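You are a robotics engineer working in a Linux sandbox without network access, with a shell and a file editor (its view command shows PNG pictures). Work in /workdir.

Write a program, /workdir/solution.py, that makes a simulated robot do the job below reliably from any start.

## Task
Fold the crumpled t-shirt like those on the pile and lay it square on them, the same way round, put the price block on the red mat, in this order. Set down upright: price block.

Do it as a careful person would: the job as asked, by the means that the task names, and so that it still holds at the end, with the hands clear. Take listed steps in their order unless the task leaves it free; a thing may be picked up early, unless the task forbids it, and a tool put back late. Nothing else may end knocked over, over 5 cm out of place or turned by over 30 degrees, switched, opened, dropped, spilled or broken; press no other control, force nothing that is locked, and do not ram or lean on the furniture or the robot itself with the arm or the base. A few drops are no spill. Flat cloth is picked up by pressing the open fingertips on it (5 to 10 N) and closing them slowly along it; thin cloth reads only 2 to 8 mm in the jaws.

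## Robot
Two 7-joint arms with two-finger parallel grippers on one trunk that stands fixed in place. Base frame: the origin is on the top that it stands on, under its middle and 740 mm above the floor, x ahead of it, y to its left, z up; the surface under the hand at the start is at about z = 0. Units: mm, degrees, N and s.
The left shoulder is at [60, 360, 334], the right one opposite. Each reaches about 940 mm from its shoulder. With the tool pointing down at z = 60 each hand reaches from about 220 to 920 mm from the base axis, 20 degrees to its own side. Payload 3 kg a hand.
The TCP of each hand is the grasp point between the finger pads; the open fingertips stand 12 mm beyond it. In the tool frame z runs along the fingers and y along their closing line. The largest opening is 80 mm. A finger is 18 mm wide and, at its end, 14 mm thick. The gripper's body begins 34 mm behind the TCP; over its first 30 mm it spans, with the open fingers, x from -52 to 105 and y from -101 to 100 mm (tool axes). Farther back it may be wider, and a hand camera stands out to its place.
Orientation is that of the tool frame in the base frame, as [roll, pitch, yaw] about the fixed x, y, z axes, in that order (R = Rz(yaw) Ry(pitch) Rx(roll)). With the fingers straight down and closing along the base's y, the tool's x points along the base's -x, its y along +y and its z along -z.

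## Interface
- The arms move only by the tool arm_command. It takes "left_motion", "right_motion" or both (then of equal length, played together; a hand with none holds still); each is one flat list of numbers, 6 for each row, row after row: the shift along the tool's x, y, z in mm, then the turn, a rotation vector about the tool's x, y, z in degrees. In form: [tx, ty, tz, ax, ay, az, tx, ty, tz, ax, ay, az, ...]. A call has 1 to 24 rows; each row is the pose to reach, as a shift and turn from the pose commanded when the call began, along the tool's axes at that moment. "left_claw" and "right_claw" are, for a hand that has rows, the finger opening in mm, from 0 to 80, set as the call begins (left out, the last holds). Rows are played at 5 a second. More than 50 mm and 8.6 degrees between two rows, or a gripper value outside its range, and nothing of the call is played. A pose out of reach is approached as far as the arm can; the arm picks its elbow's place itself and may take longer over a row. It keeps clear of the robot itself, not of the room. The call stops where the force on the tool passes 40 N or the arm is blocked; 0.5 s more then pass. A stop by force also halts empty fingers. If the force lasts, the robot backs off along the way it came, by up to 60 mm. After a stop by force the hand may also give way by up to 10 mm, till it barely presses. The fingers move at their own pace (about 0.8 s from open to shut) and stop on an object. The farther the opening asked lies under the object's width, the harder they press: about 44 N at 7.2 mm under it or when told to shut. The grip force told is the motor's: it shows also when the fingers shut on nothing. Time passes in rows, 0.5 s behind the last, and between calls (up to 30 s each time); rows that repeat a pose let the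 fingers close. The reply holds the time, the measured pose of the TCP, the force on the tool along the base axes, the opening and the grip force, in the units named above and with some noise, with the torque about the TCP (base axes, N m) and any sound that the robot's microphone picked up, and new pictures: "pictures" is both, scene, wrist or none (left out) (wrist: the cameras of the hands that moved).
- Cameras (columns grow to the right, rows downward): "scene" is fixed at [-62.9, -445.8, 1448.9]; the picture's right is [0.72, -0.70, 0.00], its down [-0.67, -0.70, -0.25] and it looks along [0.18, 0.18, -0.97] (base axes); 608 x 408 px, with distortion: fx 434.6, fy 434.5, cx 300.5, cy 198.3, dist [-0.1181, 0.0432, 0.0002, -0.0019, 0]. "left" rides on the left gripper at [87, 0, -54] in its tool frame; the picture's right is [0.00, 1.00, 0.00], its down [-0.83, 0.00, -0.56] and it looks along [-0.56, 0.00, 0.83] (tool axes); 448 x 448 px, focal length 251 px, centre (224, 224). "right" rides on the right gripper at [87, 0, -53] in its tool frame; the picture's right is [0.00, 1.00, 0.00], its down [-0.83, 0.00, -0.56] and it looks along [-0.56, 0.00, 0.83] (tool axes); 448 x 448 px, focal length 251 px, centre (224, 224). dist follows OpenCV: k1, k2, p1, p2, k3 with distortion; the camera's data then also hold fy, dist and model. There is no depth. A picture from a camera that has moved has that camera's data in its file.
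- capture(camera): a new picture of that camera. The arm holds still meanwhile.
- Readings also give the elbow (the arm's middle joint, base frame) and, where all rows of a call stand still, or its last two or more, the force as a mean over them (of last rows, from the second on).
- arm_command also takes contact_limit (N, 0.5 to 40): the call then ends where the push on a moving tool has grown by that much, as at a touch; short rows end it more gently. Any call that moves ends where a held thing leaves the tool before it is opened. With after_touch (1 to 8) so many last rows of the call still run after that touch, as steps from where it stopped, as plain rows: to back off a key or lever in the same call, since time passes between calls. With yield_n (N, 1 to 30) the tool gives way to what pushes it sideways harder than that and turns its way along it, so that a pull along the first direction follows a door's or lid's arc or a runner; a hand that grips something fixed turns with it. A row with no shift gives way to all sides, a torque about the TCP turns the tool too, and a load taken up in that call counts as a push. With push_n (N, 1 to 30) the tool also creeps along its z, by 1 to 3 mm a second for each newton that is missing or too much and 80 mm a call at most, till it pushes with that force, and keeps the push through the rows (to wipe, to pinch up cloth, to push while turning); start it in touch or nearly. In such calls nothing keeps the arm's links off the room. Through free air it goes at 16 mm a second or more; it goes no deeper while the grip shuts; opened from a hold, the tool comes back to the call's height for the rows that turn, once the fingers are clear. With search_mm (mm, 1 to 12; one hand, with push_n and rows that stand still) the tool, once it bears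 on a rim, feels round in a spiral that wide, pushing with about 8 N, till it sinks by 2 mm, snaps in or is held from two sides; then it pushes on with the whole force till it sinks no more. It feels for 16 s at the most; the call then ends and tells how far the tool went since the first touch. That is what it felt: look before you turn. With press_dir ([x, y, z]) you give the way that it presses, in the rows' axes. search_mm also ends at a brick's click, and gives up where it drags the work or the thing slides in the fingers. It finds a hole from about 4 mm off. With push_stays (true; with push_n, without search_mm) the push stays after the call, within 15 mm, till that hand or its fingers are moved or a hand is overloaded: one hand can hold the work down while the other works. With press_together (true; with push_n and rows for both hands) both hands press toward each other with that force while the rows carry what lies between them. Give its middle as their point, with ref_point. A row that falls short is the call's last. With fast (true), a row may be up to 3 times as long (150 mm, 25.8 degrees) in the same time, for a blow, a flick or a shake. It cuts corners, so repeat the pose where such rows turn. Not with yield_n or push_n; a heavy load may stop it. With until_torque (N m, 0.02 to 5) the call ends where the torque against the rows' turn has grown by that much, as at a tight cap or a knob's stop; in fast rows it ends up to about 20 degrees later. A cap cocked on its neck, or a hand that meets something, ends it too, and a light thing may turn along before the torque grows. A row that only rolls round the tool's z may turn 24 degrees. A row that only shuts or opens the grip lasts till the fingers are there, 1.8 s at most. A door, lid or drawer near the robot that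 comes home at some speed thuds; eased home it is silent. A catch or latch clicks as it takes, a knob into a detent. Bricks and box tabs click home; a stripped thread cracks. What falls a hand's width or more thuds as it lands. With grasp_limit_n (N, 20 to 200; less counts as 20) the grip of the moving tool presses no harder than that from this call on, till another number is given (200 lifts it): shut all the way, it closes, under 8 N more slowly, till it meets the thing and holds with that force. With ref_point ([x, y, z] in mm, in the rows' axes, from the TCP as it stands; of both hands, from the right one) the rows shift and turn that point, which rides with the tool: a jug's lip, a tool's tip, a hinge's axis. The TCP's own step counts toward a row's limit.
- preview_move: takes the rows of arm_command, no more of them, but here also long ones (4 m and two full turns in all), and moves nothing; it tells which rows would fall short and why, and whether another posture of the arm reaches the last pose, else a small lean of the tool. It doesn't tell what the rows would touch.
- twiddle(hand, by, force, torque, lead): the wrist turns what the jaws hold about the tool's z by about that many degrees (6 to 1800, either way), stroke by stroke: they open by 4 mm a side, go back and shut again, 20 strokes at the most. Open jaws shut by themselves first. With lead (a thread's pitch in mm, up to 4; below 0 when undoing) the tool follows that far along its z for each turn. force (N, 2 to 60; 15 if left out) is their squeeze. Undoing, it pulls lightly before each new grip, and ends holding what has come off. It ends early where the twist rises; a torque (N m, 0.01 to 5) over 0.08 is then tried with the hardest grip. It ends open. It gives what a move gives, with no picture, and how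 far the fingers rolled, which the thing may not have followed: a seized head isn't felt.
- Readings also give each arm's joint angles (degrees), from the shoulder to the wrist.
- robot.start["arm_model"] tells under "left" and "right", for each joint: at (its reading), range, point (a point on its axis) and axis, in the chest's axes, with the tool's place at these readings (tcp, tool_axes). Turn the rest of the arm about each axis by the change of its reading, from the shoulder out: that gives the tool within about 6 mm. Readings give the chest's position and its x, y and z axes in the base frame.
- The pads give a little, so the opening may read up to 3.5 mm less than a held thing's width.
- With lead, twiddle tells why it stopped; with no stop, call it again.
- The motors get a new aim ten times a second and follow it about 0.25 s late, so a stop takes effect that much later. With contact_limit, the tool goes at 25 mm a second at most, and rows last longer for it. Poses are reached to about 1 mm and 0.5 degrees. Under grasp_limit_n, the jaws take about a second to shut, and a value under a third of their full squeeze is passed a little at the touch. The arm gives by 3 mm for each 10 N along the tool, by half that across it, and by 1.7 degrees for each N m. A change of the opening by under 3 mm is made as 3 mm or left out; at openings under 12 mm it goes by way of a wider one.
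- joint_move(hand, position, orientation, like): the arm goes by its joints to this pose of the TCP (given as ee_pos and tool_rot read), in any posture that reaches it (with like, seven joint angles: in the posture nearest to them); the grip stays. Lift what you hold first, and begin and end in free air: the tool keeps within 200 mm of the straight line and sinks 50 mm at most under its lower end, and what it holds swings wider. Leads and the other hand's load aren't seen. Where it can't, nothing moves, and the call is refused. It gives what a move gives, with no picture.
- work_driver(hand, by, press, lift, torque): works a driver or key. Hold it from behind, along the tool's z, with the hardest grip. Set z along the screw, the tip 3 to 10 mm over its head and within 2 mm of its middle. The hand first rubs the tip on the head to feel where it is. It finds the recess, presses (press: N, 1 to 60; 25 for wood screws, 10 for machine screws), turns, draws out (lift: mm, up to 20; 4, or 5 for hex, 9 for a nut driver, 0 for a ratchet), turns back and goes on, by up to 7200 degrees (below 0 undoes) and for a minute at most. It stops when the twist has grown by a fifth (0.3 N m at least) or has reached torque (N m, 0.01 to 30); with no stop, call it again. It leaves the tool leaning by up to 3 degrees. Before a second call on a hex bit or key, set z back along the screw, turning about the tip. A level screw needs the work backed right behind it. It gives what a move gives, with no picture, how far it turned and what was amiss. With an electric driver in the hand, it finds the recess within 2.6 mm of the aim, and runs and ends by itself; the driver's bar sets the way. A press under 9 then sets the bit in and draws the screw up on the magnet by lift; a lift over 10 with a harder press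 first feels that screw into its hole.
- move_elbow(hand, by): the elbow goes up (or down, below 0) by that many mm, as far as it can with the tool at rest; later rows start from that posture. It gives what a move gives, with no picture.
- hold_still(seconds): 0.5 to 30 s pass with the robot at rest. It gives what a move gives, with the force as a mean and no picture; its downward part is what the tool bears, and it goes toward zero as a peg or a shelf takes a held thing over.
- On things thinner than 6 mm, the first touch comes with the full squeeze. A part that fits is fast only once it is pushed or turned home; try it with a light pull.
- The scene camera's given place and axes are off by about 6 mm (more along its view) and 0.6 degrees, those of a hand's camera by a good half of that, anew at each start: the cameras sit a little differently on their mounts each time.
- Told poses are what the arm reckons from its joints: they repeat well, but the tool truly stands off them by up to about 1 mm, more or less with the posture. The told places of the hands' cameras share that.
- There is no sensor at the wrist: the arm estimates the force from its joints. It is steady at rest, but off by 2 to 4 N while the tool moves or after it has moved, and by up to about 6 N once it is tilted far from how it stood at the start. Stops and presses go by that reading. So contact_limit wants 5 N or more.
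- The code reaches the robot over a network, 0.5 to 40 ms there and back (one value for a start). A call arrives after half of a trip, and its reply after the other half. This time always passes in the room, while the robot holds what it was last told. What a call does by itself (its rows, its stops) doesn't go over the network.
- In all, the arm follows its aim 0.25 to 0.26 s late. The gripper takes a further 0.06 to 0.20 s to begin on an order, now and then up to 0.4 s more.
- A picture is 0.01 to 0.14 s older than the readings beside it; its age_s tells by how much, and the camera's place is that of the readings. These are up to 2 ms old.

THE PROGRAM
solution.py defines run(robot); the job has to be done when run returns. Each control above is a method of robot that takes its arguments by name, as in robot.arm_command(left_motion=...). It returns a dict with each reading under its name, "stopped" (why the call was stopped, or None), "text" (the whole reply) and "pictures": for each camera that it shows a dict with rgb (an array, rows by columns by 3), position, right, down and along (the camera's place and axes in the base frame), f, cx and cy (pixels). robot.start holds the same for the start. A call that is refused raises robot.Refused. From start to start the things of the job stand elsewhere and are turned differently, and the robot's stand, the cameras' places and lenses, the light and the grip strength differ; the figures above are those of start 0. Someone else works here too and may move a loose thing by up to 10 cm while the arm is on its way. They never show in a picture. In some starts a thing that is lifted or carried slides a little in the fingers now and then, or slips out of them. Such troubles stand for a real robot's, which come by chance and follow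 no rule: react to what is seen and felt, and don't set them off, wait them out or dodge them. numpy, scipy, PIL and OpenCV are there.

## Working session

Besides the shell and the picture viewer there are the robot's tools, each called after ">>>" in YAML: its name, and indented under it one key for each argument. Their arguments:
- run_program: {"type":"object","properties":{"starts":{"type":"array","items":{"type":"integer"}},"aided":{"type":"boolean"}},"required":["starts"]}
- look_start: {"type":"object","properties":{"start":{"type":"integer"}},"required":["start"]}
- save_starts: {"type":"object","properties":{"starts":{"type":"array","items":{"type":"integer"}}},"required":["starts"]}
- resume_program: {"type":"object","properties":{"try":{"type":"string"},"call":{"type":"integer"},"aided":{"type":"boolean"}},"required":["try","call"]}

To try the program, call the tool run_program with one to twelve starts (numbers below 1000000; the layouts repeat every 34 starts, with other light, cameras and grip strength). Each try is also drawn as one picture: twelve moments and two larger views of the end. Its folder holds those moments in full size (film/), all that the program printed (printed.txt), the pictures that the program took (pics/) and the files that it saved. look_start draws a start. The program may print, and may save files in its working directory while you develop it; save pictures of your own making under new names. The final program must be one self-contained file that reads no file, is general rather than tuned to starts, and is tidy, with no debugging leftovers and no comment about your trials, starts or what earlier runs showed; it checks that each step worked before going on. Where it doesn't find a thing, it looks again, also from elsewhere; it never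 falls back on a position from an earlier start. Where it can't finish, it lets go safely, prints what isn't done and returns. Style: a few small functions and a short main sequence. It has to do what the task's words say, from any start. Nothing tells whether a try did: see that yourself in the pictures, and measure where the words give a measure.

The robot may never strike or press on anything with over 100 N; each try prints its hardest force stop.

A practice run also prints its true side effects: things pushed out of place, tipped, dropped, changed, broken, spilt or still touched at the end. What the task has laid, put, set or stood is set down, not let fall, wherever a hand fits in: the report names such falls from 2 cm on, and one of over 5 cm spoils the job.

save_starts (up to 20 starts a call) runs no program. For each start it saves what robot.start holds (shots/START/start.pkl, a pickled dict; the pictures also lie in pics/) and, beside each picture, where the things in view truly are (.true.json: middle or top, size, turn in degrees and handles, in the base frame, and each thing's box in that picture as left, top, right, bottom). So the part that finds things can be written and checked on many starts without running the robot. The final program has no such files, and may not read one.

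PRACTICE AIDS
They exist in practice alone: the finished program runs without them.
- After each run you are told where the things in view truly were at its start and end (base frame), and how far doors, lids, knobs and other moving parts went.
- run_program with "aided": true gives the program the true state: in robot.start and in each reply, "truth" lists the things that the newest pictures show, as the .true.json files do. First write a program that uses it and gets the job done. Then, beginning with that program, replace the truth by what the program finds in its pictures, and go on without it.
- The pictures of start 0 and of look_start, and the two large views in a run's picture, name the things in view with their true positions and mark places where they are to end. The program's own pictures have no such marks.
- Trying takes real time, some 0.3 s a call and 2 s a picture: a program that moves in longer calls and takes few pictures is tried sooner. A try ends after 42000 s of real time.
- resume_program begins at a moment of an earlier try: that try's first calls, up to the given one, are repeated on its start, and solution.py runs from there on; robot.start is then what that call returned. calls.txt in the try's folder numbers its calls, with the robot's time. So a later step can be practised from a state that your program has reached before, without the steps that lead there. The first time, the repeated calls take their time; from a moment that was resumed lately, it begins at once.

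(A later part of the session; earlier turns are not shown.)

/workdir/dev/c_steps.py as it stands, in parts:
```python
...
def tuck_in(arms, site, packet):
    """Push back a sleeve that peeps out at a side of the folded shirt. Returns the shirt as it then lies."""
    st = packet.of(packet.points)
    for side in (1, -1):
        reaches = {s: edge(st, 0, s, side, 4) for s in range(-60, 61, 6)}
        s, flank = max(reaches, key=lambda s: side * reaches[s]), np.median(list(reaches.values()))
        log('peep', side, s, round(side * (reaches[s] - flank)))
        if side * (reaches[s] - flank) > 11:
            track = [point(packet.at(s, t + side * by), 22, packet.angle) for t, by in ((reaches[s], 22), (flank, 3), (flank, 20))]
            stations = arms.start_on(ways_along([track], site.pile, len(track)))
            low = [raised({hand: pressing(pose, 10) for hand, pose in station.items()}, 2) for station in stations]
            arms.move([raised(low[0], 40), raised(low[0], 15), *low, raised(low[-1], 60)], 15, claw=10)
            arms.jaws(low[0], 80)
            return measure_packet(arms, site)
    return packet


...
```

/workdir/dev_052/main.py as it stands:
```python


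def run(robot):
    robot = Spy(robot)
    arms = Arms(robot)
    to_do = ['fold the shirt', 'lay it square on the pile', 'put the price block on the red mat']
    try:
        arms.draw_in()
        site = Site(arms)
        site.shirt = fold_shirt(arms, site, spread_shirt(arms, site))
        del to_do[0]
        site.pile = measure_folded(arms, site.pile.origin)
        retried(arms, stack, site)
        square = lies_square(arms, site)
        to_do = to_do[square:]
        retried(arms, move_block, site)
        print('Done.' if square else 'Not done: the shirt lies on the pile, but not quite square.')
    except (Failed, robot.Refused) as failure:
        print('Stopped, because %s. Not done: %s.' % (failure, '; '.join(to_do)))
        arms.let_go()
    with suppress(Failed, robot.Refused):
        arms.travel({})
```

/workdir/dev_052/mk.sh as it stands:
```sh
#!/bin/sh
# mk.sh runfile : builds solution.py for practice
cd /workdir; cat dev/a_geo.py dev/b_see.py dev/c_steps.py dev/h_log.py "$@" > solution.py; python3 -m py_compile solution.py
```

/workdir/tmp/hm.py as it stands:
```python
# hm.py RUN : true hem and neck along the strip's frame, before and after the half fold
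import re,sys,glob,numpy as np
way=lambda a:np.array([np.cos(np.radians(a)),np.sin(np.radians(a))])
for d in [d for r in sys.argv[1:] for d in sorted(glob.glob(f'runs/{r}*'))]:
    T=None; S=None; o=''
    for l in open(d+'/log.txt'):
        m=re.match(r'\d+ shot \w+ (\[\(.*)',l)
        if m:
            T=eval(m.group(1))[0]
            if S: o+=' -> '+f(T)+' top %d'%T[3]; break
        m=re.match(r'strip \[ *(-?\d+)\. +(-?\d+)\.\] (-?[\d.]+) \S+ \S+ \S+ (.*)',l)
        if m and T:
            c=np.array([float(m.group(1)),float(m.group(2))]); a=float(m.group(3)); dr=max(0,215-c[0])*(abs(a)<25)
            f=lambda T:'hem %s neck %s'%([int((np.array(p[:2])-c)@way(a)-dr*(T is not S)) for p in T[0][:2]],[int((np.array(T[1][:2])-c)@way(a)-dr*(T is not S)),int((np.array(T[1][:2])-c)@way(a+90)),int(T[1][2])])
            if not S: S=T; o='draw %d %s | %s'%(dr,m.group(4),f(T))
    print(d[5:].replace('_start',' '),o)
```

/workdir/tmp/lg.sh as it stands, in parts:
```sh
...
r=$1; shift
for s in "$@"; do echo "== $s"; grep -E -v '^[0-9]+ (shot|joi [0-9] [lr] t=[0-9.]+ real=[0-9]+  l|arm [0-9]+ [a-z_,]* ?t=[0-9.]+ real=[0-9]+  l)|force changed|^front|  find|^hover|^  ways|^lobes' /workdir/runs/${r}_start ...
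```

```bash
cd /workdir; sed -i 's/if side \* (reaches\[s\] - flank) > 11:/if side * (reaches[s] - flank) > 8:/' dev/c_steps.py; sh dev/mk.sh dev/main.py; python3 tmp/k9.py s 12 2 0 27 | cut -c1-200
```

```text
12 side1  grip 70 -139 -86 41 |  grip 326 -173 -86 49 | e/w 36 6 | lean 9 j2 3 gap 144
12 side2  grip 42 137 86 39 |  grip 332 228 86 95 | e/w 41 12 | lean 9 j2 3 gap 4
2 side1  grip 42 -139 -86 41 |  grip 326 -173 -86 49 | e/w 52 7 | lean 18 j2 3 gap 510
2 side2  grip 42 137 86 39 |  grip 332 228 86 95 | e/w 49 8 | lean 19 j2 -4 gap 306
0 side1  grip 42 -139 -86 41 |  grip 326 -173 -86 49 | e/w 23 1 | lean 0 j2 0 gap 359
0 side2  grip 42 137 86 39 |  grip 332 227 86 95 | e/w 33 2 | lean 3 j2 -1 gap 69
27 side1  grip 46 -139 -86 41 |  grip 326 -173 -86 49 | e/w 57 7 | lean 20 j2 3 gap 582
27 side2  grip 46 137 86 39 |  grip 326 223 86 92 | e/w 56 11 | lean 21 j2 -6 gap 356
```

>>> run_program:
  starts: [155,158,162,165,166,181,153,160,167,157,146,161]
  aided: true

```text
start 155: the program ran to its end; ended at 323 s after 177 calls; force stops 0; side effects: none; picture: runs/055_start155/film.png
truly, at the start (base frame, mm): yellow t-shirt middle [235.0, -67.0, 28.0], its own corners (two of the hem, then the upper outer ends) [[173.0, -47.0, 2.0], [198.0, -135.0, 2.0], [227.0, -164.0, 1.0], [195.0, 17.0, 1.0]], the middle of its top edge [334.0, -92.0, 2.0], 21% lying open; price block middle [144.0, -635.0, 17.0], turned 40.0 degrees; red mat top [25.0, -575.0, 3.0], turned -90.0 degrees
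truly, at the end (base frame, mm): yellow t-shirt middle [343.0, -559.0, 55.0], its own corners (two of the hem, then the upper outer ends) [[437.0, -561.0, 51.0], [413.0, -603.0, 52.0], [339.0, -565.0, 50.0], [336.0, -567.0, 60.0]], the middle of its top edge [444.0, -592.0, 43.0], 27% lying open; price block middle [24.0, -573.0, 20.0], turned 90.0 degrees; red mat top [25.0, -575.0, 3.0], turned -90.0 degrees
Done.

start 158: the program ran to its end; ended at 306 s after 176 calls; force stops 0; side effects: none; picture: runs/055_start158/film.png
truly, at the start (base frame, mm): yellow t-shirt middle [247.0, -140.0, 28.0], its own corners (two of the hem, then the upper outer ends) [[182.0, -143.0, 2.0], [236.0, -217.0, 2.0], [273.0, -233.0, 1.0], [180.0, -75.0, 1.0]], the middle of its top edge [349.0, -129.0, 2.0], 21% lying open; price block middle [24.0, -717.0, 17.0], turned -107.0 degrees; red mat top [25.0, -575.0, 3.0], turned -90.0 degrees
truly, at the end (base frame, mm): yellow t-shirt middle [272.0, -485.0, 54.0], its own corners (two of the hem, then the upper outer ends) [[357.0, -511.0, 51.0], [320.0, -564.0, 52.0], [251.0, -476.0, 46.0], [325.0, -446.0, 54.0]], the middle of its top edge [351.0, -556.0, 43.0], 27% lying open; price block middle [25.0, -574.0, 20.0], turned -90.0 degrees; red mat top [25.0, -575.0, 3.0], turned -90.0 degrees
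Done.

start 162: the program ran to its end; ended at 327 s after 184 calls; force stops 0; side effects: none; picture: runs/055_start162/film.png
truly, at the start (base frame, mm): yellow t-shirt middle [209.0, -124.0, 28.0], its own corners (two of the hem, then the upper outer ends) [[144.0, -123.0, 2.0], [195.0, -199.0, 2.0], [231.0, -218.0, 1.0], [145.0, -56.0, 1.0]], the middle of its top edge [311.0, -117.0, 2.0], 20% lying open; price block middle [78.0, -752.0, 17.0], turned -153.0 degrees; red mat top [25.0, -575.0, 3.0], turned -90.0 degrees; folded yellow t-shirt middle [242.0, -518.0, 31.0], turned -87.0 degrees; folded yellow t-shirt middle [253.0, -512.0, 10.0], turned -89.0 degrees
truly, at the end (base frame, mm): yellow t-shirt middle [240.0, -522.0, 53.0], its own corners (two of the hem, then the upper outer ends) [[325.0, -479.0, 52.0], [322.0, -555.0, 50.0], [257.0, -500.0, 54.0], [229.0, -419.0, 47.0]], the middle of its top edge [354.0, -515.0, 39.0], 30% lying open; price block middle [24.0, -586.0, 20.0], turned -105.0 degrees; red mat top [25.0, -575.0, 3.0], turned -90.0 degrees
Done.

start 165: the program ran to its end; ended at 306 s after 174 calls; force stops 0; side effects: none; picture: runs/055_start165/film.png
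truly, at the start (base frame, mm): yellow t-shirt middle [221.0, -32.0, 28.0], its own corners (two of the hem, then the upper outer ends) [[156.0, -32.0, 2.0], [208.0, -108.0, 2.0], [245.0, -126.0, 1.0], [156.0, 35.0, 1.0]], the middle of its top edge [323.0, -23.0, 2.0], 21% lying open; price block middle [65.0, -742.0, 17.0], turned 76.0 degrees; red mat top [25.0, -575.0, 3.0], turned -90.0 degrees
truly, at the end (base frame, mm): yellow t-shirt middle [267.0, -532.0, 54.0], its own corners (two of the hem, then the upper outer ends) [[345.0, -456.0, 51.0], [362.0, -515.0, 51.0], [272.0, -544.0, 47.0], [206.0, -464.0, 56.0]], the middle of its top edge [367.0, -486.0, 49.0], 27% lying open; price block middle [24.0, -575.0, 20.0], turned 90.0 degrees; red mat top [25.0, -575.0, 3.0], turned -90.0 degrees
Done.

start 166: the program ran to its end; ended at 319 s after 177 calls; force stops 0; side effects: none; picture: runs/055_start166/film.png
truly, at the start (base frame, mm): yellow t-shirt middle [211.0, -80.0, 28.0], its own corners (two of the hem, then the upper outer ends) [[154.0, -47.0, 2.0], [162.0, -139.0, 2.0], [185.0, -172.0, 1.0], [188.0, 11.0, 1.0]], the middle of its top edge [303.0, -123.0, 2.0], 20% lying open; price block middle [139.0, -735.0, 17.0], turned 119.0 degrees; red mat top [25.0, -575.0, 3.0], turned -90.0 degrees; folded yellow t-shirt middle [276.0, -559.0, 31.0], turned -82.0 degrees; folded yellow t-shirt middle [287.0, -549.0, 10.0], turned -84.0 degrees
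truly, at the end (base frame, mm): yellow t-shirt middle [261.0, -553.0, 53.0], its own corners (two of the hem, then the upper outer ends) [[335.0, -517.0, 52.0], [343.0, -582.0, 50.0], [278.0, -569.0, 46.0], [261.0, -476.0, 51.0]], the middle of its top edge [376.0, -540.0, 43.0], 30% lying open; price block middle [23.0, -589.0, 20.0], turned 59.0 degrees; red mat top [25.0, -575.0, 3.0], turned -90.0 degrees
Done.

start 181: the program ran to its end; ended at 294 s after 168 calls; force stops 0; side effects: none; picture: runs/055_start181/film.png
truly, at the start (base frame, mm): yellow t-shirt middle [213.0, -135.0, 28.0], its own corners (two of the hem, then the upper outer ends) [[155.0, -106.0, 2.0], [166.0, -197.0, 2.0], [191.0, -229.0, 1.0], [185.0, -46.0, 1.0]], the middle of its top edge [307.0, -174.0, 2.0], 21% lying open; price block middle [44.0, -687.0, 17.0], turned 74.0 degrees; red mat top [25.0, -575.0, 3.0], turned -90.0 degrees
truly, at the end (base frame, mm): yellow t-shirt middle [258.0, -495.0, 55.0], its own corners (two of the hem, then the upper outer ends) [[359.0, -445.0, 52.0], [346.0, -520.0, 53.0], [274.0, -521.0, 47.0], [227.0, -454.0, 50.0]], the middle of its top edge [363.0, -467.0, 46.0], 28% lying open; price block middle [22.0, -574.0, 20.0], turned 90.0 degrees; red mat top [25.0, -575.0, 3.0], turned -90.0 degrees
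Done.

start 153: the program ran to its end; ended at 407 s after 219 calls; force stops 0; side effects: none; picture: runs/055_start153/film.png
truly, at the start (base frame, mm): yellow t-shirt middle [267.0, 122.0, 28.0], its own corners (two of the hem, then the upper outer ends) [[332.0, 115.0, 2.0], [288.0, 196.0, 2.0], [253.0, 217.0, 1.0], [324.0, 48.0, 1.0]], the middle of its top edge [165.0, 124.0, 2.0], 20% lying open; price block middle [326.0, 787.0, 17.0], turned 147.0 degrees; red mat top [375.0, 575.0, 3.0], turned 90.0 degrees; folded yellow t-shirt middle [177.0, 593.0, 31.0], turned 58.0 degrees; folded yellow t-shirt middle [168.0, 590.0, 10.0], turned 55.0 degrees
truly, at the end (base frame, mm): yellow t-shirt middle [195.0, 598.0, 54.0], its own corners (two of the hem, then the upper outer ends) [[111.0, 638.0, 52.0], [157.0, 676.0, 50.0], [238.0, 652.0, 50.0], [145.0, 549.0, 51.0]], the middle of its top edge [116.0, 682.0, 43.0], 28% lying open; price block middle [376.0, 574.0, 20.0], turned 90.0 degrees; red mat top [375.0, 575.0, 3.0], turned 90.0 degrees
Done.

start 160: the program ran to its end; ended at 373 s after 198 calls; force stops 0; side effects: none; picture: runs/055_start160/film.png
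truly, at the start (base frame, mm): yellow t-shirt middle [170.0, 127.0, 28.0], its own corners (two of the hem, then the upper outer ends) [[235.0, 119.0, 2.0], [195.0, 201.0, 2.0], [160.0, 223.0, 1.0], [226.0, 52.0, 1.0]], the middle of its top edge [69.0, 133.0, 2.0], 21% lying open; price block middle [386.0, 724.0, 17.0], turned 60.0 degrees; red mat top [375.0, 575.0, 3.0], turned 90.0 degrees; folded yellow t-shirt middle [148.0, 555.0, 31.0], turned 88.0 degrees
truly, at the end (base frame, mm): yellow t-shirt middle [165.0, 581.0, 50.0], its own corners (two of the hem, then the upper outer ends) [[77.0, 568.0, 59.0], [101.0, 639.0, 51.0], [139.0, 548.0, 55.0], [125.0, 616.0, 53.0]], the middle of its top edge [50.0, 596.0, 43.0], 30% lying open; price block middle [373.0, 572.0, 20.0], turned 90.0 degrees; red mat top [375.0, 575.0, 3.0], turned 90.0 degrees
Done.

start 167: the program ran to its end; ended at 371 s after 201 calls; force stops 0; side effects: none; picture: runs/055_start167/film.png
truly, at the start (base frame, mm): yellow t-shirt middle [182.0, 112.0, 28.0], its own corners (two of the hem, then the upper outer ends) [[242.0, 85.0, 2.0], [226.0, 176.0, 2.0], [199.0, 207.0, 1.0], [215.0, 24.0, 1.0]], the middle of its top edge [86.0, 145.0, 2.0], 20% lying open; price block middle [352.0, 732.0, 17.0], turned -16.0 degrees; red mat top [375.0, 575.0, 3.0], turned 90.0 degrees; folded yellow t-shirt middle [68.0, 590.0, 31.0], turned 103.0 degrees; folded yellow t-shirt middle [58.0, 578.0, 10.0], turned 100.0 degrees
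truly, at the end (base frame, mm): yellow t-shirt middle [79.0, 590.0, 54.0], its own corners (two of the hem, then the upper outer ends) [[14.0, 530.0, 60.0], [-26.0, 605.0, 53.0], [54.0, 634.0, 59.0], [82.0, 565.0, 47.0]], the middle of its top edge [-20.0, 552.0, 48.0], 29% lying open; price block middle [373.0, 575.0, 20.0], turned -90.0 degrees; red mat top [375.0, 575.0, 3.0], turned 90.0 degrees
Not done: the shirt lies on the pile, but not quite square.

start 157: the program ran to its end; ended at 331 s after 177 calls; force stops 0; side effects: none; picture: runs/055_start157/film.png
truly, at the start (base frame, mm): yellow t-shirt middle [286.0, -9.0, 28.0], its own corners (two of the hem, then the upper outer ends) [[351.0, -22.0, 2.0], [314.0, 63.0, 2.0], [282.0, 87.0, 1.0], [337.0, -87.0, 1.0]], the middle of its top edge [185.0, 2.0, 2.0], 20% lying open; price block middle [392.0, 667.0, 17.0], turned -30.0 degrees; red mat top [425.0, 525.0, 3.0], turned 90.0 degrees; folded yellow t-shirt middle [185.0, 596.0, 31.0], turned 96.0 degrees; folded yellow t-shirt middle [173.0, 588.0, 10.0], turned 93.0 degrees
truly, at the end (base frame, mm): yellow t-shirt middle [195.0, 594.0, 55.0], its own corners (two of the hem, then the upper outer ends) [[99.0, 535.0, 55.0], [84.0, 608.0, 50.0], [216.0, 550.0, 51.0], [210.0, 603.0, 58.0]], the middle of its top edge [94.0, 584.0, 48.0], 26% lying open; price block middle [425.0, 522.0, 20.0], turned -89.0 degrees; red mat top [425.0, 525.0, 3.0], turned 90.0 degrees
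Done.

start 146: the program ran to its end; ended at 329 s after 168 calls; force stops 0; side effects: none; picture: runs/055_start146/film.png
truly, at the start (base frame, mm): yellow t-shirt middle [282.0, -309.0, 28.0], its own corners (two of the hem, then the upper outer ends) [[341.0, -338.0, 2.0], [328.0, -247.0, 2.0], [303.0, -215.0, 1.0], [310.0, -398.0, 1.0]], the middle of its top edge [188.0, -271.0, 2.0], 21% lying open; price block middle [416.0, 347.0, 17.0], turned -55.0 degrees; red mat top [425.0, 225.0, 3.0], turned 90.0 degrees
truly, at the end (base frame, mm): yellow t-shirt middle [286.0, -215.0, 15.0], its own corners (two of the hem, then the upper outer ends) [[233.0, -288.0, 5.0], [197.0, -181.0, 10.0], [231.0, -212.0, 5.0], [233.0, -300.0, 10.0]], the middle of its top edge [240.0, -285.0, 46.0], 30% lying open; price block middle [416.0, 347.0, 17.0], turned -55.0 degrees; red mat top [425.0, 225.0, 3.0], turned 90.0 degrees
Stopped, because the shirt has not kept its shape. Not done: lay it square on the pile; put the price block on the red mat.

start 161: the program ran to its end; ended at 364 s after 183 calls; force stops 0; side effects: none; picture: runs/055_start161/film.png
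truly, at the start (base frame, mm): yellow t-shirt middle [299.0, -268.0, 28.0], its own corners (two of the hem, then the upper outer ends) [[362.0, -285.0, 2.0], [333.0, -198.0, 2.0], [302.0, -171.0, 1.0], [344.0, -350.0, 1.0]], the middle of its top edge [199.0, -248.0, 2.0], 20% lying open; price block middle [368.0, 365.0, 17.0], turned -135.0 degrees; red mat top [425.0, 225.0, 3.0], turned 90.0 degrees; folded yellow t-shirt middle [210.0, 140.0, 31.0], turned 102.0 degrees; folded yellow t-shirt middle [200.0, 128.0, 10.0], turned 99.0 degrees
truly, at the end (base frame, mm): yellow t-shirt middle [221.0, 144.0, 54.0], its own corners (two of the hem, then the upper outer ends) [[143.0, 99.0, 51.0], [145.0, 170.0, 49.0], [228.0, 184.0, 52.0], [221.0, 77.0, 49.0]], the middle of its top edge [108.0, 134.0, 43.0], 28% lying open; price block middle [425.0, 225.0, 20.0], turned -105.0 degrees; red mat top [425.0, 225.0, 3.0], turned 90.0 degrees
Done.
```

```bash
cd /workdir; cp -r dev dev_055; python3 tmp/hm.py 055; grep -E "STOP|FAILED|NOT DONE" runs/055_start*/log.txt | grep -v "force changed" | sed -E 's/runs.055_start//;s/log.txt//;s/ real=[0-9]*//;s/force passed its limit//;s/.the readings are fr//' | cut -c1-130; python3 tmp/land.py 055 | sed -E 's/prt [^]]*\]//;s/pile.*//'; python3 tmp/pf.py 055; grep -E "^peep .* ([89]|[1-9][0-9])$|^leans \[" runs/055*/log.txt | sed -E 's/runs.055_start//;s/log.txt:(leans)?//;s/, .*, /../' | tr '\n' ' '; python3 tmp/fin.py 055
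```

```text
055 146 draw 133 420 38 77 w 188 | hem [67, 18] neck [421, -8, 2] -> hem [12, -17] neck [20, -99, 46] top 55
055 153 draw 151 428 48 74 w 186 | hem [6, 18] neck [421, 1, -15] -> hem [8, 19] neck [7, 4, 35] top 48
055 155 draw 0 424 38 74 w 188 | hem [8, 18] neck [428, -13, 2] -> hem [-6, -4] neck [-26, -14, 4] top 38
055 157 draw 125 437 38 75 w 168 | hem [15, 5] neck [430, 17, 2] -> hem [-11, -10] neck [-6, 6, 8] top 40
055 158 draw 0 431 38 69 w 186 | hem [11, 15] neck [427, -2, 2] -> hem [5, 1] neck [-16, 8, 2] top 41
055 160 draw 150 428 48 80 w 194 | hem [12, 16] neck [421, 5, -11] -> hem [3, 10] neck [-34, -1, 2] top 39
055 161 draw 111 428 38 73 w 186 | hem [13, 16] neck [427, 0, -5] -> hem [1, 13] neck [-25, 6, 2] top 36
055 162 draw 0 426 38 75 w 192 | hem [8, 19] neck [428, -9, 2] -> hem [4, 12] neck [-24, -6, 2] top 44
055 165 draw 0 427 38 68 w 177 | hem [7, 19] neck [424, -4, 2] -> hem [-2, 7] neck [-19, -3, 4] top 43
055 166 draw 0 424 38 76 w 194 | hem [10, 12] neck [426, -4, 2] -> hem [6, 0] neck [-36, -6, 5] top 36
055 167 draw 154 436 54 68 w 179 | hem [7, 7] neck [421, 14, -11] -> hem [8, 16] neck [-5, 18, 3] top 41
055 181 draw 0 413 38 84 w 198 | hem [-1, 11] neck [422, -16, 2] -> hem [-9, 9] neck [-13, -19, 5] top 38
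146/:FAILED stack the shirt has not kept its shape
146/:FAILED stack the shirt has not kept its shape
146/:FAILED stack the shirt has not kept its shape
146/:FAILED stack the shirt has not kept its shape
153/:FAILED move_block the block has been moved
055 153 152 [-82.  34.] 5  227x194 pre   2  aim ['0', '0'] -> ang  -4 c [-8 -9] sq [ -6 -14] [215 197] 
055 155 -107 [-15. -51.]   214x191 pre   1  aim ['4', '4'] -> ang   1 c [ 2 -3] sq [ 2 -2] [195 187] 
055 157 -68 [ 16. -52.] 6  217x191 pre   0  aim ['0', '0'] -> ang   0 c [ 14 -34] sq [-2  2] [203 186] 
055 158 -106 [-14. -49.]   214x186 pre   0  aim ['0', '0'] -> ang  -3 c [  2 -11] sq [ 0 -6] [198 187] 
055 160 137 [-83.  68.] 6  238x200 pre   2  aim ['4', '-14'] -> ang  -5 c [-22 -26] sq [ -8 -21] [223 190] 
055 161 -102 [-12. -55.]   227x199 pre   0  aim ['0', '0'] -> ang   0 c [  7 -11] sq [ 0 -6] [206 192] 
055 162 -147 [-80. -58.]   225x209 pre   1  aim ['10', '-10'] -> ang   0 c [  4 -14] sq [ 3 -6] [212 201] 
055 165 -152 [-79. -48.]   221x191 pre   0  aim ['0', '0'] -> ang   1 c [-4 -2] sq [-5  7] [208 180] 
055 166 -137 [-67. -68.]   236x200 pre   0  aim ['0', '0'] -> ang   0 c [-3 -1] sq [-4  4] [217 195] 
055 167 113 [-29.  54.] 6  232x197 pre   0  aim ['0', '0'] -> ang   6 c [ 3 10] sq [0 3] [215 210] 
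055 181 -142 [-75. -65.]   214x196 pre   0  aim ['4', '-2'] -> ang   0 c [0 2] sq [1 5] [204 192] 
cuffs 24 Fpre [0.  3.  4.7] Fpost [0.  3.  4.7] o [1.9  2.03 3.   3.67] stops 0 miss []
draw 14 Fpre [1.6 4.  5.7] Fpost [4. 8. 9.] o [5.4  5.76 6.35 7.28] stops 0 miss []
hem 24 Fpre [2.3 4.  5. ] Fpost [2. 3. 5.] o [2.3  2.4  2.7  3.07] stops 0 miss []
side1 hem 12 Fpre [2. 3. 4.] Fpost [1.1 2.5 4. ] o [2.   2.2  2.4  2.89] stops 0 miss []
side1 slv 12 Fpre [4.  5.5 7. ] Fpost [3.1 4.  6.9] o [2.   2.51 3.25 3.8 ] stops 0 miss []
side2 hem 12 Fpre [2.  3.  5.9] Fpost [2.1 4.  5.9] o [1.8  2.01 2.3  2.59] stops 0 miss []
side2 slv 12 Fpre [2.  3.5 5. ] Fpost [2.  3.5 4.9] o [1.8  1.91 2.3  2.99] stops 0 miss []
strip 24 Fpre [1.3 3.  4.7] Fpost [3.  4.5 7. ] o [2.6  3.35 4.2  5.97] stops 0 miss []
153/ [28..26] 153/ [-25..-26] 155/ [0..0] 157/ [25..25] 158/ [-23..-24] 160/ [24..22] 160/ [-30..-31] 161/ [6..5] 162/peep 1 -18 14 162/ [-21..-22] 165/ [-13..-13] 166/ [-11..-11] 167/ [26..23] 167/ [-35..-37] 181/ [-22..-22] 
```

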